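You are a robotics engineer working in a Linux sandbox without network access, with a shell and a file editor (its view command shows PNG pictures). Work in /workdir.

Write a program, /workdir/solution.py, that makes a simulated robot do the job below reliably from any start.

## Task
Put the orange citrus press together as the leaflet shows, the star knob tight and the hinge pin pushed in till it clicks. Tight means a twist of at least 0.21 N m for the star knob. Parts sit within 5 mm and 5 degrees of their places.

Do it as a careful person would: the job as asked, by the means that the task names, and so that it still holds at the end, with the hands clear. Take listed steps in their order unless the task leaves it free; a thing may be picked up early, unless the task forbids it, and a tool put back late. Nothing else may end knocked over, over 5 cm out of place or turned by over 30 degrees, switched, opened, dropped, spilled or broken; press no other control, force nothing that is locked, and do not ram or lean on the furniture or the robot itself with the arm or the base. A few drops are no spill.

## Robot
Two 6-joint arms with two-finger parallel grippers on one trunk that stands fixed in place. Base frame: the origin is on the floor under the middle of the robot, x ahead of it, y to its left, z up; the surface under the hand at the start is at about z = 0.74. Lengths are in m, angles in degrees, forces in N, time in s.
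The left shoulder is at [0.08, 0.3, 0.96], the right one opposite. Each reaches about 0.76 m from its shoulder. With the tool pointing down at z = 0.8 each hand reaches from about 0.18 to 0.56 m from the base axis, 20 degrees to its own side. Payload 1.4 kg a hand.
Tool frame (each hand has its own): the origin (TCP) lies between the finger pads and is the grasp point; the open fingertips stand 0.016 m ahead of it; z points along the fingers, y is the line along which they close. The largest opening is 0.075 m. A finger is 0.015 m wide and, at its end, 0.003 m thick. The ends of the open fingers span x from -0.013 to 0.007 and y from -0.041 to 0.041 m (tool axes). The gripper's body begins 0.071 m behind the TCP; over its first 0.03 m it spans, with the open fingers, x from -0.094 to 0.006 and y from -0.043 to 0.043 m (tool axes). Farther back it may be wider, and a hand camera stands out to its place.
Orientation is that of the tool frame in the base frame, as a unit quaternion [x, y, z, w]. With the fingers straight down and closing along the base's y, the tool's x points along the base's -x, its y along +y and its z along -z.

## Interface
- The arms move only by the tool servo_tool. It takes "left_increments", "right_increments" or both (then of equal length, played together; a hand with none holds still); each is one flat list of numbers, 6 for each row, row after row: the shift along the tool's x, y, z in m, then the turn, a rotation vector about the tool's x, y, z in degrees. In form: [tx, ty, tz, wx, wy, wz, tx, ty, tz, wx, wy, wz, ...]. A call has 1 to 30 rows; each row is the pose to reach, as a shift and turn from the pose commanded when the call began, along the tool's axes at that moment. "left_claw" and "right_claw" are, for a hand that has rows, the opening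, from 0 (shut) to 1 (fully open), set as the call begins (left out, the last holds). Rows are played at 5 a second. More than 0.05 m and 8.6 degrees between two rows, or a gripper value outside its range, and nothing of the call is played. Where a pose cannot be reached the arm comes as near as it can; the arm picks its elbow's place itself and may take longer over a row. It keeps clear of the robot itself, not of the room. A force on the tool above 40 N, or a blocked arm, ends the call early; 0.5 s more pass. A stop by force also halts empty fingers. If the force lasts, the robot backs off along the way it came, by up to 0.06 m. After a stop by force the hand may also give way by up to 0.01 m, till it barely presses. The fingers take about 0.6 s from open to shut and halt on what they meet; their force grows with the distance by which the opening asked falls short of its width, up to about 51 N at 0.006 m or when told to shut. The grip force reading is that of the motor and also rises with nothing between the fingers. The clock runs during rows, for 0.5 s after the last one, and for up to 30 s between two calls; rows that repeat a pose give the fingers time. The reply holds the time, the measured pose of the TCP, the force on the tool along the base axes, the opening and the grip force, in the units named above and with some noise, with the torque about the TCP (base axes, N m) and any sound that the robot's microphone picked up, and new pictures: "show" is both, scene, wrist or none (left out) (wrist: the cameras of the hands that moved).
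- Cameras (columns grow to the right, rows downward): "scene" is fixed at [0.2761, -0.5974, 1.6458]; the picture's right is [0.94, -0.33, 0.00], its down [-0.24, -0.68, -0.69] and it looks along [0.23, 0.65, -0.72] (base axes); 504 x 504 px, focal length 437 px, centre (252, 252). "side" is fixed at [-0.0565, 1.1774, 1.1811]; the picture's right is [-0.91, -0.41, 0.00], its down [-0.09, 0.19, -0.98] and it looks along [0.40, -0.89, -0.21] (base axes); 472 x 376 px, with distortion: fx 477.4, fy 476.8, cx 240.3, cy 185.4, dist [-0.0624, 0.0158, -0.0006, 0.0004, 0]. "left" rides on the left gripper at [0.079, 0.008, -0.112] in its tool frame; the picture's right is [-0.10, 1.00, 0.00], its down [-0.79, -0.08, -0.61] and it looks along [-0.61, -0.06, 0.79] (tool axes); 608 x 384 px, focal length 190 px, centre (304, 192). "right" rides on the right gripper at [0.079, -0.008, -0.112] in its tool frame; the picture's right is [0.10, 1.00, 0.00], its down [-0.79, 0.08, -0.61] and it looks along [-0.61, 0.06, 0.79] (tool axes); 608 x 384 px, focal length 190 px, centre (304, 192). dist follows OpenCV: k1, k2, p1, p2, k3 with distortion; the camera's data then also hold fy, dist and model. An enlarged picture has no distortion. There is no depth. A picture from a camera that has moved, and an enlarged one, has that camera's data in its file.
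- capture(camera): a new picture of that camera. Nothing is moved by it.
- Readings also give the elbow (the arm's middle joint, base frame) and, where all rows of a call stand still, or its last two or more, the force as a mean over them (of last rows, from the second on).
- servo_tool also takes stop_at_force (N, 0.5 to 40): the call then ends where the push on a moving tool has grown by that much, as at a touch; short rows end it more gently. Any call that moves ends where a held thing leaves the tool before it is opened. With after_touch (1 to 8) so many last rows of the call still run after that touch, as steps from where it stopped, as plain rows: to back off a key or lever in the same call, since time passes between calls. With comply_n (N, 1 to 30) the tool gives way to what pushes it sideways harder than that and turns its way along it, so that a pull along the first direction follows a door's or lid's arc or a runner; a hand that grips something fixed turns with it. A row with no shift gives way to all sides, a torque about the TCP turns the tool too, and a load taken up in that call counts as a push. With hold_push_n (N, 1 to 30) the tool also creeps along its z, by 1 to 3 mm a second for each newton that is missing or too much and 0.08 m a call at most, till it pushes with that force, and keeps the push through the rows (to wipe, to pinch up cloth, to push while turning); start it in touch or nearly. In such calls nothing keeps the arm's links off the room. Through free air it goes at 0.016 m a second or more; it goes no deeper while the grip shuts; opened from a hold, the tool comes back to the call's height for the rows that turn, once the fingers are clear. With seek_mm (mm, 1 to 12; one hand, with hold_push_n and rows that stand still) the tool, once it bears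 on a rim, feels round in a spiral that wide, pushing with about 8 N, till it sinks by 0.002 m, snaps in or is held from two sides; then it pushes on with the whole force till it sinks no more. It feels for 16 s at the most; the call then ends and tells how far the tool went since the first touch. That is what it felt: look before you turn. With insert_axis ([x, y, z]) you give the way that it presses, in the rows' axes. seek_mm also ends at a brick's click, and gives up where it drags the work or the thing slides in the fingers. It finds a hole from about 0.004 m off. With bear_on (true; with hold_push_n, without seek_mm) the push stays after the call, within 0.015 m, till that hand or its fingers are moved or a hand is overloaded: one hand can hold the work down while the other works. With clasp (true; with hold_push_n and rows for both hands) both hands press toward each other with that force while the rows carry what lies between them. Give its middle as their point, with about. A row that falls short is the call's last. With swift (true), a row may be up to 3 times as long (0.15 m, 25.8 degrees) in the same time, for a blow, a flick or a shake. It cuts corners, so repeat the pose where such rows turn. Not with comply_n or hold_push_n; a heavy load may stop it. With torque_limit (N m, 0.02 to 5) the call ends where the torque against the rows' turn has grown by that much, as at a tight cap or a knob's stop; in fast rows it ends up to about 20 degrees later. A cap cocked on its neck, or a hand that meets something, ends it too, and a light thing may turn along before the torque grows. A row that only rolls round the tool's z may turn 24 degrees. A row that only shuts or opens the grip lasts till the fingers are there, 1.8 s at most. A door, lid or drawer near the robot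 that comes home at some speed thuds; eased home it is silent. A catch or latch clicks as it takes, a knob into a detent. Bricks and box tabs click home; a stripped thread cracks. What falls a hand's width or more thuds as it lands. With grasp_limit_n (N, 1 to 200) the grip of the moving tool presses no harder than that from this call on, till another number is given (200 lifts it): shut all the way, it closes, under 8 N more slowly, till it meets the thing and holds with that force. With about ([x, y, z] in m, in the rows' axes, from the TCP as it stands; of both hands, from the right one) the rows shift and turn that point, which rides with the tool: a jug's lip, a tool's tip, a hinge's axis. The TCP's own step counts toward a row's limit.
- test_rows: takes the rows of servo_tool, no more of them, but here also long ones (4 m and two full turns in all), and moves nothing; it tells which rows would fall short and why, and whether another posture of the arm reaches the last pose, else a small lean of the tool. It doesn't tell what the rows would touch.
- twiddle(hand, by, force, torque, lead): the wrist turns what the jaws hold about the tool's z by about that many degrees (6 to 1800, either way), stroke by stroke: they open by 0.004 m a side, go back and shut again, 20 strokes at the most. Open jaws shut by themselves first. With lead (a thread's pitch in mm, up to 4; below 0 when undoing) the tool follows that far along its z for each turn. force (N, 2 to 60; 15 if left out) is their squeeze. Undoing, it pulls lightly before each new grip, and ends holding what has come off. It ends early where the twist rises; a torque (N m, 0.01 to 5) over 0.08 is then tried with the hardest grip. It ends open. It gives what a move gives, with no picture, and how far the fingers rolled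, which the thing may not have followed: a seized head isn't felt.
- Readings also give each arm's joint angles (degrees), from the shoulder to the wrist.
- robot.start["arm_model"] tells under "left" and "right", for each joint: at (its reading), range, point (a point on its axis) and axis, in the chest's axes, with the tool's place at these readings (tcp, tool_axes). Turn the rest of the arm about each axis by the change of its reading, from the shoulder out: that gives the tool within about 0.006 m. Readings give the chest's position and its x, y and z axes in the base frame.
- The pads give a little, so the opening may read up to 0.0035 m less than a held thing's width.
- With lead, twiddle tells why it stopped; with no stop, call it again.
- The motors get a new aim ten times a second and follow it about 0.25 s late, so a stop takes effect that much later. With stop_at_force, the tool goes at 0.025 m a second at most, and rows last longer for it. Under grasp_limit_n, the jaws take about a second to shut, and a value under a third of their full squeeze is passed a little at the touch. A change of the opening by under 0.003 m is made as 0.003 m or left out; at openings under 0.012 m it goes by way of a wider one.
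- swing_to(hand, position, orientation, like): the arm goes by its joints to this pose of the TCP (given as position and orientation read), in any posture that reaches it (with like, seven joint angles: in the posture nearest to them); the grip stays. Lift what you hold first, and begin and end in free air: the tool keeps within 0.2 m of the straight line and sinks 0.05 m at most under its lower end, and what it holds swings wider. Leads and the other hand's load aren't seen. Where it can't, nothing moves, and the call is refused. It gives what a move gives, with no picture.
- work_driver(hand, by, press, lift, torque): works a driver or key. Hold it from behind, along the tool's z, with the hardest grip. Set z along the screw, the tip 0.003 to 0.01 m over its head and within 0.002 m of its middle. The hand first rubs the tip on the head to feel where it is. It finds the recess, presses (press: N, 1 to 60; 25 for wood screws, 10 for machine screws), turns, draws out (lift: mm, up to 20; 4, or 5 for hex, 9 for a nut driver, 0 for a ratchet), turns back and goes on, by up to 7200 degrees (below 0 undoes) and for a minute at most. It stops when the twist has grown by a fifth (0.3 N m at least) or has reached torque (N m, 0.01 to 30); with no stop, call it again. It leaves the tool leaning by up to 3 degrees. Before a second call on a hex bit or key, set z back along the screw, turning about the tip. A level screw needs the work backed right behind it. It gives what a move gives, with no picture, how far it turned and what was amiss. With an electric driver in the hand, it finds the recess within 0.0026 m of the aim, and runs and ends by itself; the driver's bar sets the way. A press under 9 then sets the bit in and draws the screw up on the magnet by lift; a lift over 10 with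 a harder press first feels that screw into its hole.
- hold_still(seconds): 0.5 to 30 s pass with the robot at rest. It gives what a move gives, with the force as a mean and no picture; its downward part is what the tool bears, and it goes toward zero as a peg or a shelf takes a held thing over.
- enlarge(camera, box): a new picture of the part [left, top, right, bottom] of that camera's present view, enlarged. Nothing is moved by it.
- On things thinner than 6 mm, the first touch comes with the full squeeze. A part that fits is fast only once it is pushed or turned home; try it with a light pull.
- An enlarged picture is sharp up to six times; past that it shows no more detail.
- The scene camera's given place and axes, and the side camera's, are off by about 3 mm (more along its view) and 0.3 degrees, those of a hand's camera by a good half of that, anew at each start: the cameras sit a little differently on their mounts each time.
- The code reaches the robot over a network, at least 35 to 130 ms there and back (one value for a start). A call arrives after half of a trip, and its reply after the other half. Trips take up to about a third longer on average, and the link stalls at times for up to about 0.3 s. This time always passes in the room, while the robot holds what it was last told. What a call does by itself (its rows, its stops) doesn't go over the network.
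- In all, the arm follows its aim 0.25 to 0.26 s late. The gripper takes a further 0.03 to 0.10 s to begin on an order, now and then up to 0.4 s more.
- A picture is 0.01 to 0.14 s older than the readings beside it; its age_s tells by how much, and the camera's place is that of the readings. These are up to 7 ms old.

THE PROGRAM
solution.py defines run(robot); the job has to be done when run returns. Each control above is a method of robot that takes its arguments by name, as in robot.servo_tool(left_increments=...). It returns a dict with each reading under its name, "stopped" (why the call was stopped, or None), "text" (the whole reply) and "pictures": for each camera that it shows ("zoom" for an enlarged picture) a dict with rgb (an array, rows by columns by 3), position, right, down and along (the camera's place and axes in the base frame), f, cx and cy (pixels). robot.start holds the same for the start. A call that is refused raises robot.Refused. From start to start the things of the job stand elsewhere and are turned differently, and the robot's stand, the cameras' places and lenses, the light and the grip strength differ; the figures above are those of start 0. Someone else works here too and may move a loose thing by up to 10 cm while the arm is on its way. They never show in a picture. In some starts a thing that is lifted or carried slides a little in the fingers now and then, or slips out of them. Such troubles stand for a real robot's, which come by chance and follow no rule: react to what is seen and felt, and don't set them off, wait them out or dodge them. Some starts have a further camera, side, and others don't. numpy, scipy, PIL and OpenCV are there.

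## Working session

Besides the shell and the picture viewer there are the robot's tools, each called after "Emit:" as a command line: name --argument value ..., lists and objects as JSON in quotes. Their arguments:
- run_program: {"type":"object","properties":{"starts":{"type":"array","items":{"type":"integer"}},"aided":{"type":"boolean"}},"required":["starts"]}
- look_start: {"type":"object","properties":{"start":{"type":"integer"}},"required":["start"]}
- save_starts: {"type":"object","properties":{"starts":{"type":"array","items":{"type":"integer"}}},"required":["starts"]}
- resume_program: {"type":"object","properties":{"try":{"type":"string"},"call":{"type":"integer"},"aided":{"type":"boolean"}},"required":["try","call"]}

Start 0 reads:
time_s: 0.0
left_position: [0.3266, 0.2995, 0.9842]
left_orientation: [0.002, 1.0, 0.003, 0.002]
left_wrist_force: [-0.5, -0.1, -0.5]
left_ft_torque: [0.01, 0.01, 0.04]
left_gripper_width: 0.075
left_gripper_force: 0.1
left_joint angles: [0.3, 8.2, 0.0, 94.8, 76.8, 90.3, 0.1]
left_elbow: [0.117, 0.2999, 1.2208]
right_position: [0.3003, -0.3953, 0.9824]
right_orientation: [0.003, 1.0, -0.003, -0.002]
right_wrist_force: [0.1, -0.3, -0.5]
right_ft_torque: [-0.01, -0.01, -0.02]
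right_gripper_width: 0.075
right_gripper_force: 0.0
right_joint angles: [-18.4, 6.0, 0.0, 97.7, 76.4, 90.5, -18.0]
right_elbow: [0.1052, -0.3151, 1.223]
chest position: [0.0001, -0.0, 0.9598]
chest axes: [[1.0, 0.0004, 0.0], [-0.0004, 1.0, 0.0], [0.0, 0.0, 1.0]]
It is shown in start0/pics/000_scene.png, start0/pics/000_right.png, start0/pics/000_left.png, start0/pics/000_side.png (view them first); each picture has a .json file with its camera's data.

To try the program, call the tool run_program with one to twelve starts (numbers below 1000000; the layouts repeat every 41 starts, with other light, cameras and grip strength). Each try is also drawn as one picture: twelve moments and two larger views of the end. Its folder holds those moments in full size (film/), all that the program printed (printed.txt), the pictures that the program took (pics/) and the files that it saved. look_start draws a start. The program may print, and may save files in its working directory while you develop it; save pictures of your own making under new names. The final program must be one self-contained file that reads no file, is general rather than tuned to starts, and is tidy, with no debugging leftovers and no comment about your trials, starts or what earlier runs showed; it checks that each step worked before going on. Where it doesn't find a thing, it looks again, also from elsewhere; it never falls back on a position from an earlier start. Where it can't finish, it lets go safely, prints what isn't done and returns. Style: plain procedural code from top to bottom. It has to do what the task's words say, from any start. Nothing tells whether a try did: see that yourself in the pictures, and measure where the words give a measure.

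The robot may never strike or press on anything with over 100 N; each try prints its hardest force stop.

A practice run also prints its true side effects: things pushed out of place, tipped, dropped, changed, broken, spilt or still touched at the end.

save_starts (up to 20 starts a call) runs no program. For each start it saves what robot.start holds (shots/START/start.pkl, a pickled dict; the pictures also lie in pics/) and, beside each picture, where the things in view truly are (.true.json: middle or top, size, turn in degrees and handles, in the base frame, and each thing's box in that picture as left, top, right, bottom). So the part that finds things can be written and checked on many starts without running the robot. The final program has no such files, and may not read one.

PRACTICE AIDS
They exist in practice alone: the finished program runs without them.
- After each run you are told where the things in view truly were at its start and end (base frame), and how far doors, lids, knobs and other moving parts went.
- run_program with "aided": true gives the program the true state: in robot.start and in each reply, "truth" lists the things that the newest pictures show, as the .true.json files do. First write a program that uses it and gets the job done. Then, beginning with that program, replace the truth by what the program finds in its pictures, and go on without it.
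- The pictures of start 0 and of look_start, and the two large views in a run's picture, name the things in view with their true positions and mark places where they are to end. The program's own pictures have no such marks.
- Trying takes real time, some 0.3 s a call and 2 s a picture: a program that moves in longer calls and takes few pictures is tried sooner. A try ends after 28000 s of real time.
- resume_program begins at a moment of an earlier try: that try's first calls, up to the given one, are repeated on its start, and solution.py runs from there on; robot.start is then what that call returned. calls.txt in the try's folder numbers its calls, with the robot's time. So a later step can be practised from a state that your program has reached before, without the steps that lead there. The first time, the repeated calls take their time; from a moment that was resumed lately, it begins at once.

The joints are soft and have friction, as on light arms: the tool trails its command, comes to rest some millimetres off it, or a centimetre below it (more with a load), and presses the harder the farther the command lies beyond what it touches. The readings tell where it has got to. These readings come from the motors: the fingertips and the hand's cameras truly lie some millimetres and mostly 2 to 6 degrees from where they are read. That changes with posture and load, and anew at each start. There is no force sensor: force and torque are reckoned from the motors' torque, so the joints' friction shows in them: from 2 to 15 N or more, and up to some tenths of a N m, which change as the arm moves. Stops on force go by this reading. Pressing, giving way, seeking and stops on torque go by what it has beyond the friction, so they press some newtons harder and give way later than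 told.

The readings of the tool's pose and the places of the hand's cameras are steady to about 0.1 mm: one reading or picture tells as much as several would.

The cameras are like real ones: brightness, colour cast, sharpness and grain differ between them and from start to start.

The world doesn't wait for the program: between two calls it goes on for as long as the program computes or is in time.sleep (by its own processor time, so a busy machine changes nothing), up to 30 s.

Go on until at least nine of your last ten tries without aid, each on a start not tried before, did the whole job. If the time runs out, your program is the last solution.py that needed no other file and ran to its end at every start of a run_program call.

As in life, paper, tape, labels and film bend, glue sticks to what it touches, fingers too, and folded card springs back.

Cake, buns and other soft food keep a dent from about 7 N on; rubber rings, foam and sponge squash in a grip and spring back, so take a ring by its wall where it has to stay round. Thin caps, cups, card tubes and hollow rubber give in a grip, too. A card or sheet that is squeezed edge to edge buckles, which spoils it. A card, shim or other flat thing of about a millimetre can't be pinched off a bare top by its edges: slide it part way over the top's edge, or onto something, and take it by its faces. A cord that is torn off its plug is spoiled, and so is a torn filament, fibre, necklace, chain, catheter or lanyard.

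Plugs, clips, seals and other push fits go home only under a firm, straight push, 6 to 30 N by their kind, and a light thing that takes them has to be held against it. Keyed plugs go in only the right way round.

```bash
cd /workdir; ls -laR . | head -50; cat start0/pics/*.json
```

```text
.:
total 16
drwxr-xr-x  4 agent agent 4096 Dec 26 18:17 .
drwxr-xr-x 22 root  root  4096 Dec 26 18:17 ..
drwxr-xr-x  2 agent agent 4096 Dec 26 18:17 pics
drwxr-xr-x  3 agent agent 4096 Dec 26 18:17 start0

./pics:
total 8
drwxr-xr-x 2 agent agent 4096 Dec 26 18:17 .
drwxr-xr-x 4 agent agent 4096 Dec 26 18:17 ..

./start0:
total 12
drwxr-xr-x 3 agent agent 4096 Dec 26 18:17 .
drwxr-xr-x 4 agent agent 4096 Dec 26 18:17 ..
drwxr-xr-x 2 agent agent 4096 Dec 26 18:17 pics

./start0/pics:
total 1512
drwxr-xr-x 2 agent agent   4096 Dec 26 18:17 .
drwxr-xr-x 3 agent agent   4096 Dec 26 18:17 ..
-rw-r--r-- 1 agent agent    198 Jan  1  1970 000_left.json
-rw-r--r-- 1 agent agent 421142 Jan  1  1970 000_left.png
-rw-r--r-- 1 agent agent    199 Jan  1  1970 000_right.json
-rw-r--r-- 1 agent agent 394752 Jan  1  1970 000_right.png
-rw-r--r-- 1 agent agent    198 Jan  1  1970 000_scene.json
-rw-r--r-- 1 agent agent 426217 Jan  1  1970 000_scene.png
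-rw-r--r-- 1 agent agent    278 Jan  1  1970 000_side.json
-rw-r--r-- 1 agent agent 271329 Jan  1  1970 000_side.png
{"position": [0.2469, 0.3067, 1.0961], "right": [0.101, 0.9949, 0.0068], "down": [0.7834, -0.0837, 0.6159], "along": [0.6133, -0.0569, -0.7878], "f": 189.5, "cx": 304.0, "cy": 192.0, "age_s": 0.043}{"position": [0.2216, -0.4009, 1.0958], "right": [-0.0923, 0.9957, -0.0067], "down": [0.7889, 0.0772, 0.6097], "along": [0.6076, 0.051, -0.7926], "f": 189.5, "cx": 304.0, "cy": 192.0, "age_s": 0.054}{"position": [0.2761, -0.5974, 1.6458], "right": [0.9445, -0.3286, 0.0], "down": [-0.2371, -0.6815, -0.6924], "along": [0.2275, 0.6539, -0.7216], "f": 436.7, "cx": 252.0, "cy": 252.0, "age_s": 0.08}{"position": [-0.0565, 1.1774, 1.1811], "right": [-0.911, -0.4124, 0.0], "down": [-0.0868, 0.1918, -0.9776], "along": [0.4032, -0.8906, -0.2105], "f": 477.4, "cx": 240.3, "cy": 185.4, "fy": 476.8, "dist": [-0.0624, 0.0158, -0.0006, 0.0004, 0], "model": "radial", "age_s": 0.049}
```

View /workdir/start0/pics/000_scene.png

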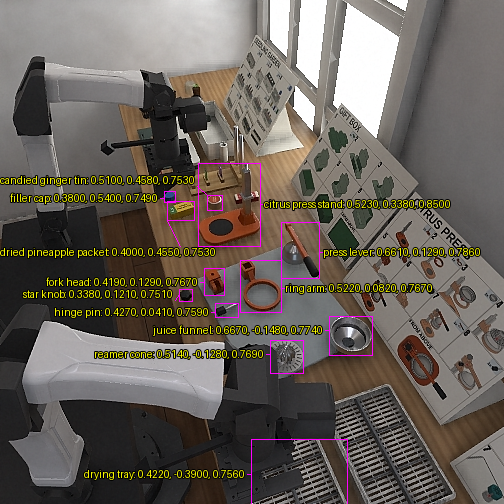

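View /workdir/start0/pics/000_right.png

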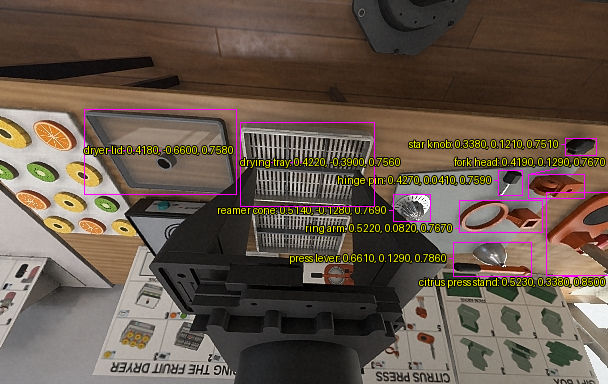

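View /workdir/start0/pics/000_left.png

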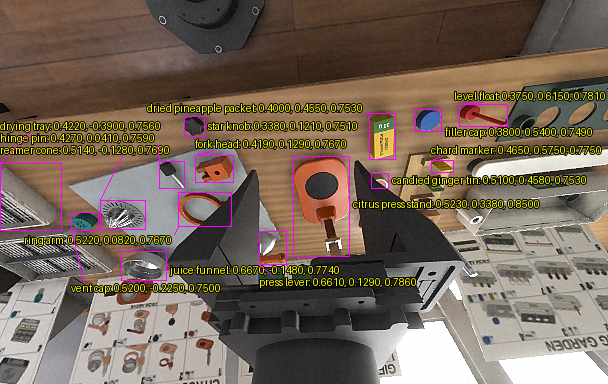

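View /workdir/start0/pics/000_side.png

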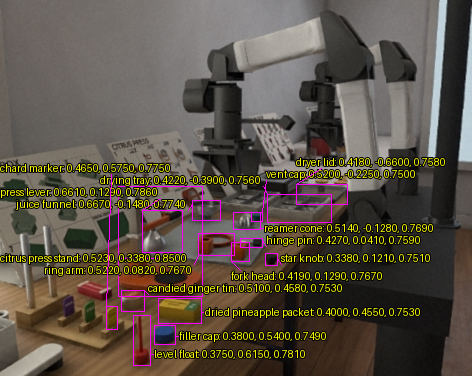

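Emit:
save_starts --starts '[0,1,2,3,4,5,6,7,8,9,10,11,12,13,14,15,16,17,18,19]'

```text
shots/0: start.pkl, pics/000_scene.true.json, pics/000_right.true.json, pics/000_left.true.json, pics/000_side.true.json
shots/1: start.pkl, pics/000_scene.true.json, pics/000_right.true.json, pics/000_left.true.json, pics/000_side.true.json
shots/2: start.pkl, pics/000_scene.true.json, pics/000_right.true.json, pics/000_left.true.json, pics/000_side.true.json
shots/3: start.pkl, pics/000_scene.true.json, pics/000_right.true.json, pics/000_left.true.json, pics/000_side.true.json
shots/4: start.pkl, pics/000_scene.true.json, pics/000_right.true.json, pics/000_left.true.json, pics/000_side.true.json
shots/5: start.pkl, pics/000_scene.true.json, pics/000_right.true.json, pics/000_left.true.json, pics/000_side.true.json
shots/6: start.pkl, pics/000_scene.true.json, pics/000_right.true.json, pics/000_left.true.json, pics/000_side.true.json
shots/7: start.pkl, pics/000_scene.true.json, pics/000_right.true.json, pics/000_left.true.json, pics/000_side.true.json
shots/8: start.pkl, pics/000_scene.true.json, pics/000_right.true.json, pics/000_left.true.json, pics/000_side.true.json
shots/9: start.pkl, pics/000_scene.true.json, pics/000_right.true.json, pics/000_left.true.json, pics/000_side.true.json
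shots/10: start.pkl, pics/000_scene.true.json, pics/000_right.true.json, pics/000_left.true.json, pics/000_side.true.json
shots/11: start.pkl, pics/000_scene.true.json, pics/000_right.true.json, pics/000_left.true.json, pics/000_side.true.json
shots/12: start.pkl, pics/000_scene.true.json, pics/000_right.true.json, pics/000_left.true.json, pics/000_side.true.json
shots/13: start.pkl, pics/000_scene.true.json, pics/000_right.true.json, pics/000_left.true.json, pics/000_side.true.json
shots/14: start.pkl, pics/000_scene.true.json, pics/000_right.true.json, pics/000_left.true.json, pics/000_side.true.json
shots/15: start.pkl, pics/000_scene.true.json, pics/000_right.true.json, pics/000_left.true.json, pics/000_side.true.json
shots/16: start.pkl, pics/000_scene.true.json, pics/000_right.true.json, pics/000_left.true.json, pics/000_side.true.json
shots/17: start.pkl, pics/000_scene.true.json, pics/000_right.true.json, pics/000_left.true.json, pics/000_side.true.json
shots/18: start.pkl, pics/000_scene.true.json, pics/000_right.true.json, pics/000_left.true.json, pics/000_side.true.json
shots/19: start.pkl, pics/000_scene.true.json, pics/000_right.true.json, pics/000_left.true.json, pics/000_side.true.json
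```

```bash
cd /workdir; nproc; free -g; python3 -V; python3 -c "import cv2, numpy, scipy; print(cv2.__version__, numpy.__version__, scipy.__version__)"; pip list 2>/dev/null; which gcc g++ cc
```

```text
2
               total        used        free      shared  buff/cache   available
Mem:               3           0           3           0           0           3
Swap:              0           0           0
Python 3.13.15
4.12.0 2.3.5 1.16.1which: no gcc in (/usr/local/sbin:/usr/local/bin:/usr/sbin:/usr/bin:/sbin:/bin)
which: no g++ in (/usr/local/sbin:/usr/local/bin:/usr/sbin:/usr/bin:/sbin:/bin)
which: no cc in (/usr/local/sbin:/usr/local/bin:/usr/sbin:/usr/bin:/sbin:/bin)
```

Emit:
save_starts --starts '[20,21,22,23,24,25,26,27,28,29,30,31,32,33,34,35,36,37,38,39]'

```text
shots/20: start.pkl, pics/000_scene.true.json, pics/000_right.true.json, pics/000_left.true.json, pics/000_side.true.json
shots/21: start.pkl, pics/000_scene.true.json, pics/000_right.true.json, pics/000_left.true.json, pics/000_side.true.json
shots/22: start.pkl, pics/000_scene.true.json, pics/000_right.true.json, pics/000_left.true.json, pics/000_side.true.json
shots/23: start.pkl, pics/000_scene.true.json, pics/000_right.true.json, pics/000_left.true.json, pics/000_side.true.json
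shots/24: start.pkl, pics/000_scene.true.json, pics/000_right.true.json, pics/000_left.true.json, pics/000_side.true.json
shots/25: start.pkl, pics/000_scene.true.json, pics/000_right.true.json, pics/000_left.true.json, pics/000_side.true.json
shots/26: start.pkl, pics/000_scene.true.json, pics/000_right.true.json, pics/000_left.true.json, pics/000_side.true.json
shots/27: start.pkl, pics/000_scene.true.json, pics/000_right.true.json, pics/000_left.true.json, pics/000_side.true.json
shots/28: start.pkl, pics/000_scene.true.json, pics/000_right.true.json, pics/000_left.true.json, pics/000_side.true.json
shots/29: start.pkl, pics/000_scene.true.json, pics/000_right.true.json, pics/000_left.true.json, pics/000_side.true.json
shots/30: start.pkl, pics/000_scene.true.json, pics/000_right.true.json, pics/000_left.true.json, pics/000_side.true.json
shots/31: start.pkl, pics/000_scene.true.json, pics/000_right.true.json, pics/000_left.true.json, pics/000_side.true.json
shots/32: start.pkl, pics/000_scene.true.json, pics/000_right.true.json, pics/000_left.true.json, pics/000_side.true.json
shots/33: start.pkl, pics/000_scene.true.json, pics/000_right.true.json, pics/000_left.true.json, pics/000_side.true.json
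shots/34: start.pkl, pics/000_scene.true.json, pics/000_right.true.json, pics/000_left.true.json, pics/000_side.true.json
shots/35: start.pkl, pics/000_scene.true.json, pics/000_right.true.json, pics/000_left.true.json, pics/000_side.true.json
shots/36: start.pkl, pics/000_scene.true.json, pics/000_right.true.json, pics/000_left.true.json, pics/000_side.true.json
shots/37: start.pkl, pics/000_scene.true.json, pics/000_right.true.json, pics/000_left.true.json, pics/000_side.true.json
shots/38: start.pkl, pics/000_scene.true.json, pics/000_right.true.json, pics/000_left.true.json, pics/000_side.true.json
shots/39: start.pkl, pics/000_scene.true.json, pics/000_right.true.json, pics/000_left.true.json, pics/000_side.true.json
```

```bash
cd /workdir; ls shots/0 shots/0/pics; cat shots/0/pics/000_scene.true.json; echo; python3 -c "
import pickle,pprint
d=pickle.load(open('shots/0/start.pkl','rb'))
for k,v in d.items():
    if k=='pictures':
        for c,p in v.items(): print(c,{a:(b if a!='rgb' else b.shape) for a,b in p.items()})
    else: print(k, v)
"
```

```text
shots/0:
pics
start.pkl

shots/0/pics:
000_left.json
000_left.png
000_left.true.json
000_right.json
000_right.png
000_right.true.json
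000_scene.json
000_scene.png
000_scene.true.json
000_side.json
000_side.png
000_side.true.json
{"time_s": 0.0, "things": [{"name": "citrus press stand", "centre": [0.523, 0.338, 0.85], "size": [0.182, 0.116, 0.22], "yaw": -175.0, "tilt": 0, "foot_top_z": [0.74, 0.96], "box": [198, 163, 260, 246]}, {"name": "ring arm", "centre": [0.522, 0.082, 0.767], "size": [0.151, 0.098, 0.036], "yaw": -82.0, "tilt": 0, "foot_top_z": [0.749, 0.785], "box": [240, 260, 281, 312]}, {"name": "juice funnel", "centre": [0.667, -0.148, 0.774], "size": [0.094, 0.094, 0.05], "yaw": 104.0, "tilt": 0, "foot_top_z": [0.749, 0.799], "box": [329, 316, 372, 355]}, {"name": "reamer cone", "centre": [0.514, -0.128, 0.769], "size": [0.086, 0.086, 0.041], "yaw": 106.0, "tilt": 0, "foot_top_z": [0.749, 0.79], "box": [270, 340, 303, 373]}, {"name": "fork head", "centre": [0.419, 0.129, 0.767], "size": [0.057, 0.036, 0.033], "yaw": -82.0, "tilt": 90, "foot_top_z": [0.749, 0.785], "box": [204, 268, 224, 295]}, {"name": "press lever", "centre": [0.661, 0.129, 0.786], "size": [0.201, 0.075, 0.073], "yaw": -91.0, "tilt": 0, "foot_top_z": [0.749, 0.822], "box": [281, 222, 319, 278]}, {"name": "star knob", "centre": [0.338, 0.121, 0.751], "size": [0.032, 0.028, 0.023], "yaw": 66.0, "tilt": 0, "foot_top_z": [0.74, 0.763], "box": [179, 289, 192, 301]}, {"name": "hinge pin", "centre": [0.427, 0.041, 0.759], "size": [0.022, 0.02, 0.058], "yaw": -82.0, "tilt": 90, "foot_top_z": [0.749, 0.769], "box": [215, 303, 238, 317]}, {"name": "drying tray", "centre": [0.422, -0.39, 0.756], "size": [0.236, 0.164, 0.033], "yaw": -90.0, "tilt": 0, "foot_top_z": [0.74, 0.773], "box": [251, 439, 347, 504]}, {"name": "dried pineapple packet", "centre": [0.4, 0.455, 0.753], "size": [0.036, 0.074, 0.026], "yaw": -82.0, "tilt": 0, "foot_top_z":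 [0.74, 0.766], "box": [167, 201, 194, 220]}, {"name": "candied ginger tin", "centre": [0.51, 0.458, 0.753], "size": [0.044, 0.044, 0.026], "yaw": -105.0, "tilt": 0, "foot_top_z": [0.74, 0.766], "box": [207, 195, 222, 210]}, {"name": "filler cap", "centre": [0.38, 0.54, 0.749], "size": [0.036, 0.036, 0.018], "yaw": -90.0, "tilt": 0, "foot_top_z": [0.74, 0.758], "box": [164, 191, 175, 202]}, {"name": "vent cap", "centre": [0.52, -0.225, 0.75], "size": [0.038, 0.038, 0.02], "yaw": -90.0, "tilt": 0, "foot_top_z": [0.74, 0.76]}, {"name": "dryer lid", "centre": [0.418, -0.66, 0.758], "size": [0.236, 0.164, 0.036], "yaw": -90.0, "tilt": 0, "foot_top_z": [0.74, 0.776]}, {"name": "chard marker", "centre": [0.465, 0.575, 0.775], "size": [0.024, 0.003, 0.046], "yaw": -90.0, "tilt": 0, "foot_top_z": [0.752, 0.798]}, {"name": "level float", "centre": [0.375, 0.615, 0.781], "size": [0.025, 0.025, 0.082], "yaw": -90.0, "tilt": 0, "foot_top_z": [0.74, 0.822]}]}
stopped None
text time_s: 0.0
left_position: [0.3266, 0.2995, 0.9842]
left_orientation: [0.002, 1.0, 0.003, 0.002]
left_wrist_force: [-0.5, -0.1, -0.5]
left_ft_torque: [0.01, 0.01, 0.04]
left_gripper_width: 0.075
left_gripper_force: 0.1
left_joint angles: [0.3, 8.2, 0.0, 94.8, 76.8, 90.3, 0.1]
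left_elbow: [0.117, 0.2999, 1.2208]
right_position: [0.3003, -0.3953, 0.9824]
right_orientation: [0.003, 1.0, -0.003, -0.002]
right_wrist_force: [0.1, -0.3, -0.5]
right_ft_torque: [-0.01, -0.01, -0.02]
right_gripper_width: 0.075
right_gripper_force: 0.0
right_joint angles: [-18.4, 6.0, 0.0, 97.7, 76.4, 90.5, -18.0]
right_elbow: [0.1052, -0.3151, 1.223]
chest position: [0.0001, -0.0, 0.9598]
chest axes: [[1.0, 0.0004, 0.0], [-0.0004, 1.0, 0.0], [0.0, 0.0, 1.0]]
time_s 0.0
left_position [0.3266, 0.2995, 0.9842]
left_orientation [0.002, 1.0, 0.003, 0.002]
left_wrist_force [-0.5, -0.1, -0.5]
left_ft_torque [0.01, 0.01, 0.04]
left_gripper_width 0.075
left_gripper_force 0.1
left_joint angles [0.3, 8.2, 0.0, 94.8, 76.8, 90.3, 0.1]
left_elbow [0.117, 0.2999, 1.2208]
right_position [0.3003, -0.3953, 0.9824]
right_orientation [0.003, 1.0, -0.003, -0.002]
right_wrist_force [0.1, -0.3, -0.5]
right_ft_torque [-0.01, -0.01, -0.02]
right_gripper_width 0.075
right_gripper_force 0.0
right_joint angles [-18.4, 6.0, 0.0, 97.7, 76.4, 90.5, -18.0]
right_elbow [0.1052, -0.3151, 1.223]
chest position [0.0001, -0.0, 0.9598]
chest axes [[1.0, 0.0004, 0.0], [-0.0004, 1.0, 0.0], [0.0, 0.0, 1.0]]
scene {'position': array([ 0.2761, -0.5974,  1.6458]), 'right': array([ 0.9445, -0.3286,  0.    ]), 'down': array([-0.2371, -0.6815, -0.6924]), 'along': array([ 0.2275,  0.6539, -0.7216]), 'f': 436.7, 'cx': 252.0, 'cy': 252.0, 'age_s': 0.08, 'rgb': (504, 504, 3)}
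right {'position': array([ 0.2216, -0.4009,  1.0958]), 'right': array([-0.0923,  0.9957, -0.0067]), 'down': array([0.7889, 0.0772, 0.6097]), 'along': array([ 0.6076,  0.051 , -0.7926]), 'f': 189.5, 'cx': 304.0, 'cy': 192.0, 'age_s': 0.054, 'rgb': (384, 608, 3)}
left {'position': array([0.2469, 0.3067, 1.0961]), 'right': array([0.101 , 0.9949, 0.0068]), 'down': array([ 0.7834, -0.0837,  0.6159]), 'along': array([ 0.6133, -0.0569, -0.7878]), 'f': 189.5, 'cx': 304.0, 'cy': 192.0, 'age_s': 0.043, 'rgb': (384, 608, 3)}
side {'position': array([-0.0565,  1.1774,  1.1811]), 'right': array([-0.911 , -0.4124,  0.    ]), 'down': array([-0.0868,  0.1918, -0.9776]), 'along': array([ 0.4032, -0.8906, -0.2105]), 'f': 477.4, 'cx': 240.3, 'cy': 185.4, 'fy': 476.8, 'dist': array([-0.0624,  0.0158, -0.0006,  0.0004,  0.    ]), 'model': 'radial', 'age_s': 0.049, 'rgb': (376, 472, 3)}
arm_model {'left': {'at': [0.34, 8.17, 0.0, 94.83, 76.77, 90.31, 0.08], 'range': [[-148.0, 173.0], [-88.0, 118.0], [0.0, 0.0], [2.0, 175.0], [-88.0, 88.0], [2.0, 178.0], [-118.0, 118.0]], 'point': [[0.06, 0.3, -0.0409], [0.08, 0.2999, 0.0], [0.08, 0.2999, 0.0], [0.1175, 0.2996, 0.2613], [0.3697, 0.2981, 0.2646], [0.4095, 0.2979, 0.1908], [0.3702, 0.2983, 0.1553]], 'axis': [[0.0, 0.0, -1.0], [0.006, 1.0, 0.0], [0.0, 0.0, 0.0], [0.006, 1.0, 0.0], [0.006, 1.0, 0.0], [1.0, -0.006, 0.0039], [-0.0039, -0.0054, 1.0]], 'slides': [False, False, False, False, False, False, False], 'tcp': [0.3267, 0.2992, 0.0242], 'tool_axes': [[-1.0, 0.0047, -0.0039], [0.0047, 1.0, 0.0054], [0.0039, 0.0054, -1.0]]}, 'right': {'at': [-18.37, 6.04, 0.0, 97.66, 76.35, 90.48, -18.02], 'range': [[-148.0, 173.0], [-88.0, 118.0], [0.0, 0.0], [2.0, 175.0], [-88.0, 88.0], [2.0, 178.0], [-118.0, 118.0]], 'point': [[0.06, -0.3, -0.0409], [0.079, -0.3063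, 0.0], [0.079, -0.3063, 0.0], [0.1054, -0.315, 0.2625], [0.3448, -0.3945, 0.2628], [0.3822, -0.407, 0.1887], [0.3445, -0.3948, 0.1535]], 'axis': [[0.0, 0.0, 1.0], [0.3151, 0.9491, 0.0], [0.0, 0.0, 0.0], [0.3151, 0.9491, 0.0], [0.3151, 0.9491, 0.0], [-0.9491, 0.3151, 0.0011], [-0.0037, -0.0077, -1.0]], 'slides': [False, False, False, False, False, False, False], 'tcp': [0.3001, -0.3955, 0.0226], 'tool_axes': [[-1.0, 0.0061, 0.0036], [0.0061, 1.0, -0.0077], [-0.0037, -0.0077, -1.0]]}}
```

```bash
cd /workdir; cat > solution.py <<'E'
import numpy as np
from PIL import Image
def run(robot):
    for i,b in enumerate([[380,190,504,314],[380,300,504,424],[340,190,504,430],[190,150,274,234],[190,190,274,274],[170,250,254,334],[230,245,314,329],[260,210,344,294],[262,305,346,389],[310,295,394,379]]):
        r=robot.enlarge(camera='scene',box=b)
        p=r['pictures']['zoom']
        print({k:(v if k!='rgb' else v.shape) for k,v in p.items()})
        print(r['text'])
        Image.fromarray(p['rgb']).save(f'z{i}.png')
E
python3 - <<'E'
from PIL import Image
W=Image.new('RGB',(504*4,504*3))
for i in range(12):
    W.paste(Image.open(f'/workdir/shots/{i}/pics/000_scene.png'),((i%4)*504,(i//4)*504))
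W.save('/tmp/m.png')
E
```

```text
(no output)
```

Emit:
run_program --starts '[0]' --aided true

```text
start 0: the program ran to its end; ended at 2 s after 10 calls; force stops 0; side effects: none; picture: runs/003_start0/film.png
truly, at the start (base frame, m): citrus press stand middle [0.523, 0.338, 0.85], turned -175.0 degrees; ring arm middle [0.522, 0.082, 0.767], turned -82.0 degrees; juice funnel middle [0.667, -0.148, 0.774], turned 104.0 degrees; reamer cone middle [0.514, -0.128, 0.769], turned 106.0 degrees; fork head middle [0.419, 0.129, 0.767], turned -82.0 degrees; press lever middle [0.661, 0.129, 0.786], turned -91.0 degrees; star knob middle [0.338, 0.121, 0.751], turned 66.0 degrees; hinge pin middle [0.427, 0.041, 0.759], turned -82.0 degrees; drying tray middle [0.422, -0.39, 0.756], turned -90.0 degrees; dried pineapple packet middle [0.4, 0.455, 0.753], turned -82.0 degrees; candied ginger tin middle [0.51, 0.458, 0.753], turned -105.0 degrees; filler cap middle [0.38, 0.54, 0.749], turned -90.0 degrees; vent cap middle [0.52, -0.225, 0.75], turned -90.0 degrees; dryer lid middle [0.418, -0.66, 0.758], turned -90.0 degrees; chard marker middle [0.465, 0.575, 0.775], turned -90.0 degrees; level float middle [0.375, 0.615, 0.781], turned -90.0 degrees
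truly, at the end (base frame, m): citrus press stand middle [0.523, 0.338, 0.85], turned -175.0 degrees; ring arm middle [0.522, 0.082, 0.767], turned -82.0 degrees; juice funnel middle [0.667, -0.148, 0.774], turned 104.0 degrees; reamer cone middle [0.514, -0.128, 0.769], turned 106.0 degrees; fork head middle [0.419, 0.129, 0.767], turned -82.0 degrees; press lever middle [0.661, 0.129, 0.786], turned -91.0 degrees; star knob middle [0.338, 0.121, 0.751], turned 66.0 degrees; hinge pin middle [0.427, 0.041, 0.759], turned -82.0 degrees; drying tray middle [0.422, -0.39, 0.756], turned -90.0 degrees; dried pineapple packet middle [0.4, 0.455, 0.753], turned -82.0 degrees; candied ginger tin middle [0.51, 0.458, 0.753], turned -105.0 degrees; filler cap middle [0.38, 0.54, 0.749], turned -90.0 degrees; vent cap middle [0.52, -0.225, 0.75], turned -90.0 degrees; dryer lid middle [0.418, -0.66, 0.758], turned -90.0 degrees; chard marker middle [0.465, 0.575, 0.775], turned -90.0 degrees; level float middle [0.375, 0.615, 0.781], turned -90.0 degrees
, 3)}
4.06 times; it has an f, cx and cy of its own
{'position': array([ 0.2761, -0.5974,  1.6458]), 'right': array([ 0.9445, -0.3286,  0.    ]), 'down': array([-0.2371, -0.6815, -0.6924]), 'along': array([ 0.2275,  0.6539, -0.7216]), 'f': 917.0, 'cx': -25.2, 'cy': 130.2, 'age_s': 0.043, 'rgb': (504, 504, 3)}
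2.10 times; it has an f, cx and cy of its own
{'position': array([ 0.2761, -0.5974,  1.6458]), 'right': array([ 0.9445, -0.3286,  0.    ]), 'down': array([-0.2371, -0.6815, -0.6924]), 'along': array([ 0.2275,  0.6539, -0.7216]), 'f': 2619.9, 'cx': 372.0, 'cy': 612.0, 'age_s': 0.033, 'rgb': (504, 504, 3)}
6.00 times; it has an f, cx and cy of its own
{'position': array([ 0.2761, -0.5974,  1.6458]), 'right': array([ 0.9445, -0.3286,  0.    ]), 'down': array([-0.2371, -0.6815, -0.6924]), 'along': array([ 0.2275,  0.6539, -0.7216]), 'f': 2619.9, 'cx': 372.0, 'cy': 372.0, 'age_s': 0.042, 'rgb': (504, 504, 3)}
6.00 times; it has an f, cx and cy of its own
{'position': array([ 0.2761, -0.5974,  1.6458]), 'right': array([ 0.9445, -0.3286,  0.    ]), 'down': array([-0.2371, -0.6815, -0.6924]), 'along': array([ 0.2275,  0.6539, -0.7216]), 'f': 2619.9, 'cx': 492.0, 'cy': 12.0, 'age_s': 0.062, 'rgb': (504, 504, 3)}
6.00 times; it has an f, cx and cy of its own
{'position': array([ 0.2761, -0.5974,  1.6458]), 'right': array([ 0.9445, -0.3286,  0.    ]), 'down': array([-0.2371, -0.6815, -0.6924]), 'along': array([ 0.2275,  0.6539, -0.7216]), 'f': 2619.9, 'cx': 132.0, 'cy': 42.0, 'age_s': 0.072, 'rgb': (504, 504, 3)}
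6.00 times; it has an f, cx and cy of its own
{'position': array([ 0.2761, -0.5974,  1.6458]), 'right': array([ 0.9445, -0.3286,  0.    ]), 'down': array([-0.2371, -0.6815, -0.6924]), 'along': array([ 0.2275,  0.6539, -0.7216]), 'f': 2619.9, 'cx': -48.0, 'cy': 252.0, 'age_s': 0.082, 'rgb': (504, 504, 3)}
6.00 times; it has an f, cx and cy of its own
{'position': array([ 0.2761, -0.5974,  1.6458]), 'right': array([ 0.9445, -0.3286,  0.    ]), 'down': array([-0.2371, -0.6815, -0.6924]), 'along': array([ 0.2275,  0.6539, -0.7216]), 'f': 2619.9, 'cx': -60.0, 'cy': -318.0, 'age_s': 0.081, 'rgb': (504, 504, 3)}
6.00 times; it has an f, cx and cy of its own
{'position': array([ 0.2761, -0.5974,  1.6458]), 'right': array([ 0.9445, -0.3286,  0.    ]), 'down': array([-0.2371, -0.6815, -0.6924]), 'along': array([ 0.2275,  0.6539, -0.7216]), 'f': 2619.9, 'cx': -348.0, 'cy': -258.0, 'age_s': 0.081, 'rgb': (504, 504, 3)}
6.00 times; it has an f, cx and cy of its own
```

View /tmp/m.png

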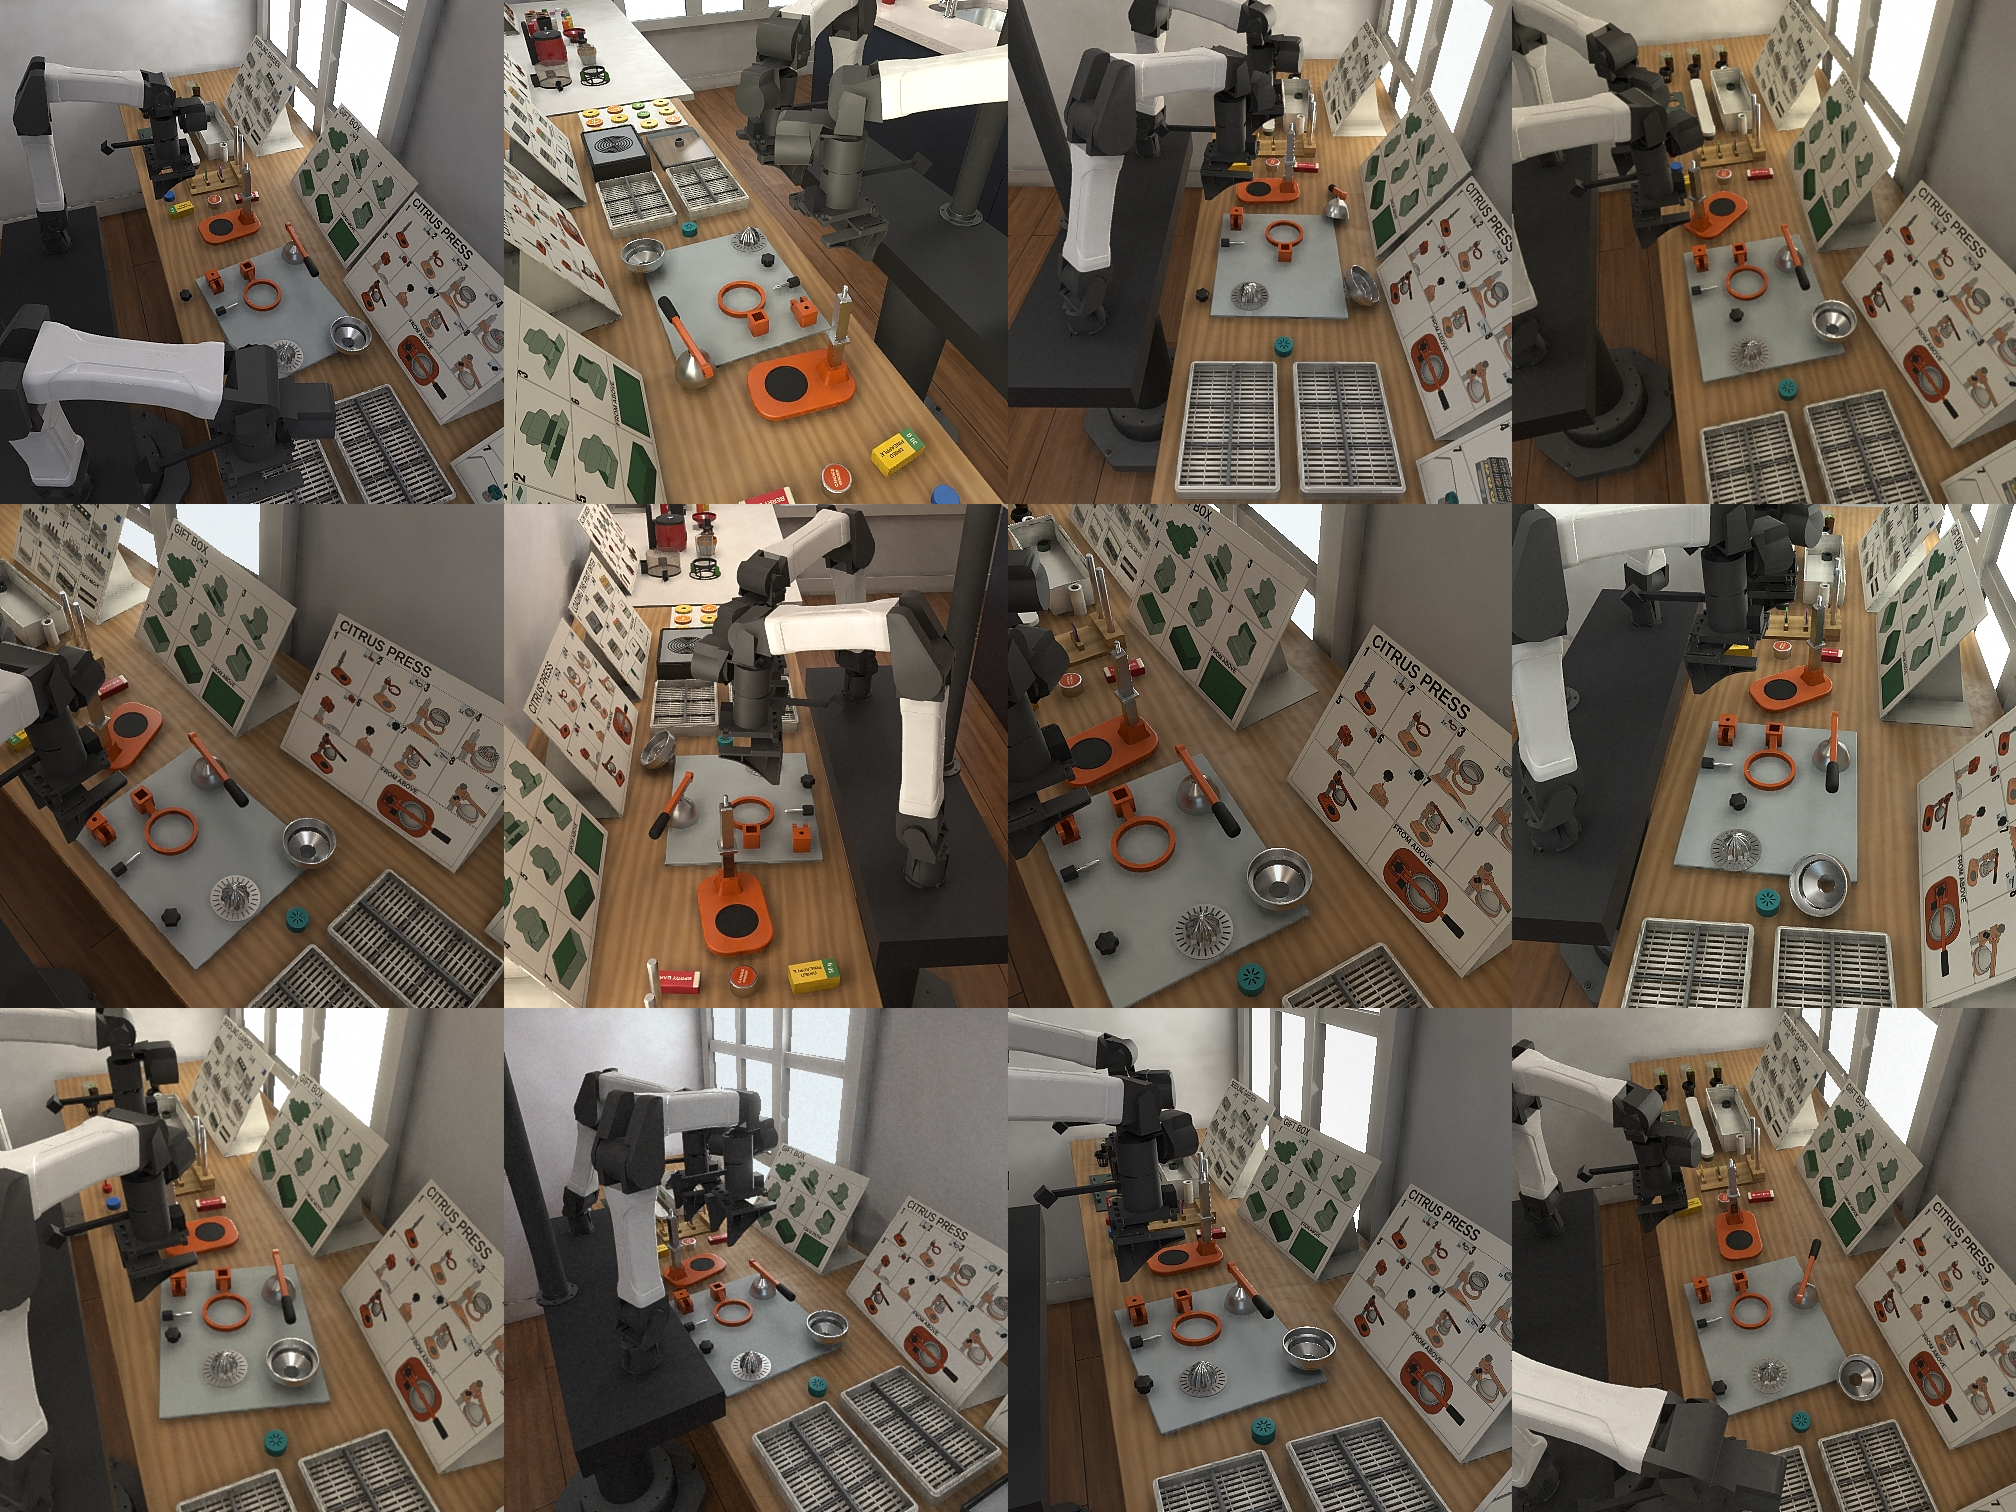

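```bash
cd /workdir; ls runs/003_start0 runs/003_start0/*/ ; ls runs; python3 - <<'E'
from PIL import Image
W=Image.new('RGB',(504*4,504*3))
for i in range(10):
    W.paste(Image.open(f'/workdir/runs/003_start0/z{i}.png'),((i%4)*504,(i//4)*504))
W.save('/tmp/m.png')
E
```

```text
runs/003_start0:
calls.txt
film
film.png
pics
printed.txt
solution.py
z0.png
z1.png
z2.png
z3.png
z4.png
z5.png
z6.png
z7.png
z8.png
z9.png

runs/003_start0/film/:
00_0s.png
01_0s.png
02_0s.png
03_0s.png
04_0s.png
05_0s.png
06_2s.png
07_2s.png
08_2s.png
09_2s.png
10_2s.png
11_2s.png

runs/003_start0/pics/:
000_left.json
000_left.png
000_right.json
000_right.png
000_scene.json
000_scene.png
000_side.json
000_side.png
001_zoom.json
001_zoom.png
002_zoom.json
002_zoom.png
003_zoom.json
003_zoom.png
004_zoom.json
004_zoom.png
005_zoom.json
005_zoom.png
006_zoom.json
006_zoom.png
007_zoom.json
007_zoom.png
008_zoom.json
008_zoom.png
009_zoom.json
009_zoom.png
010_zoom.json
010_zoom.png
003_start0
```

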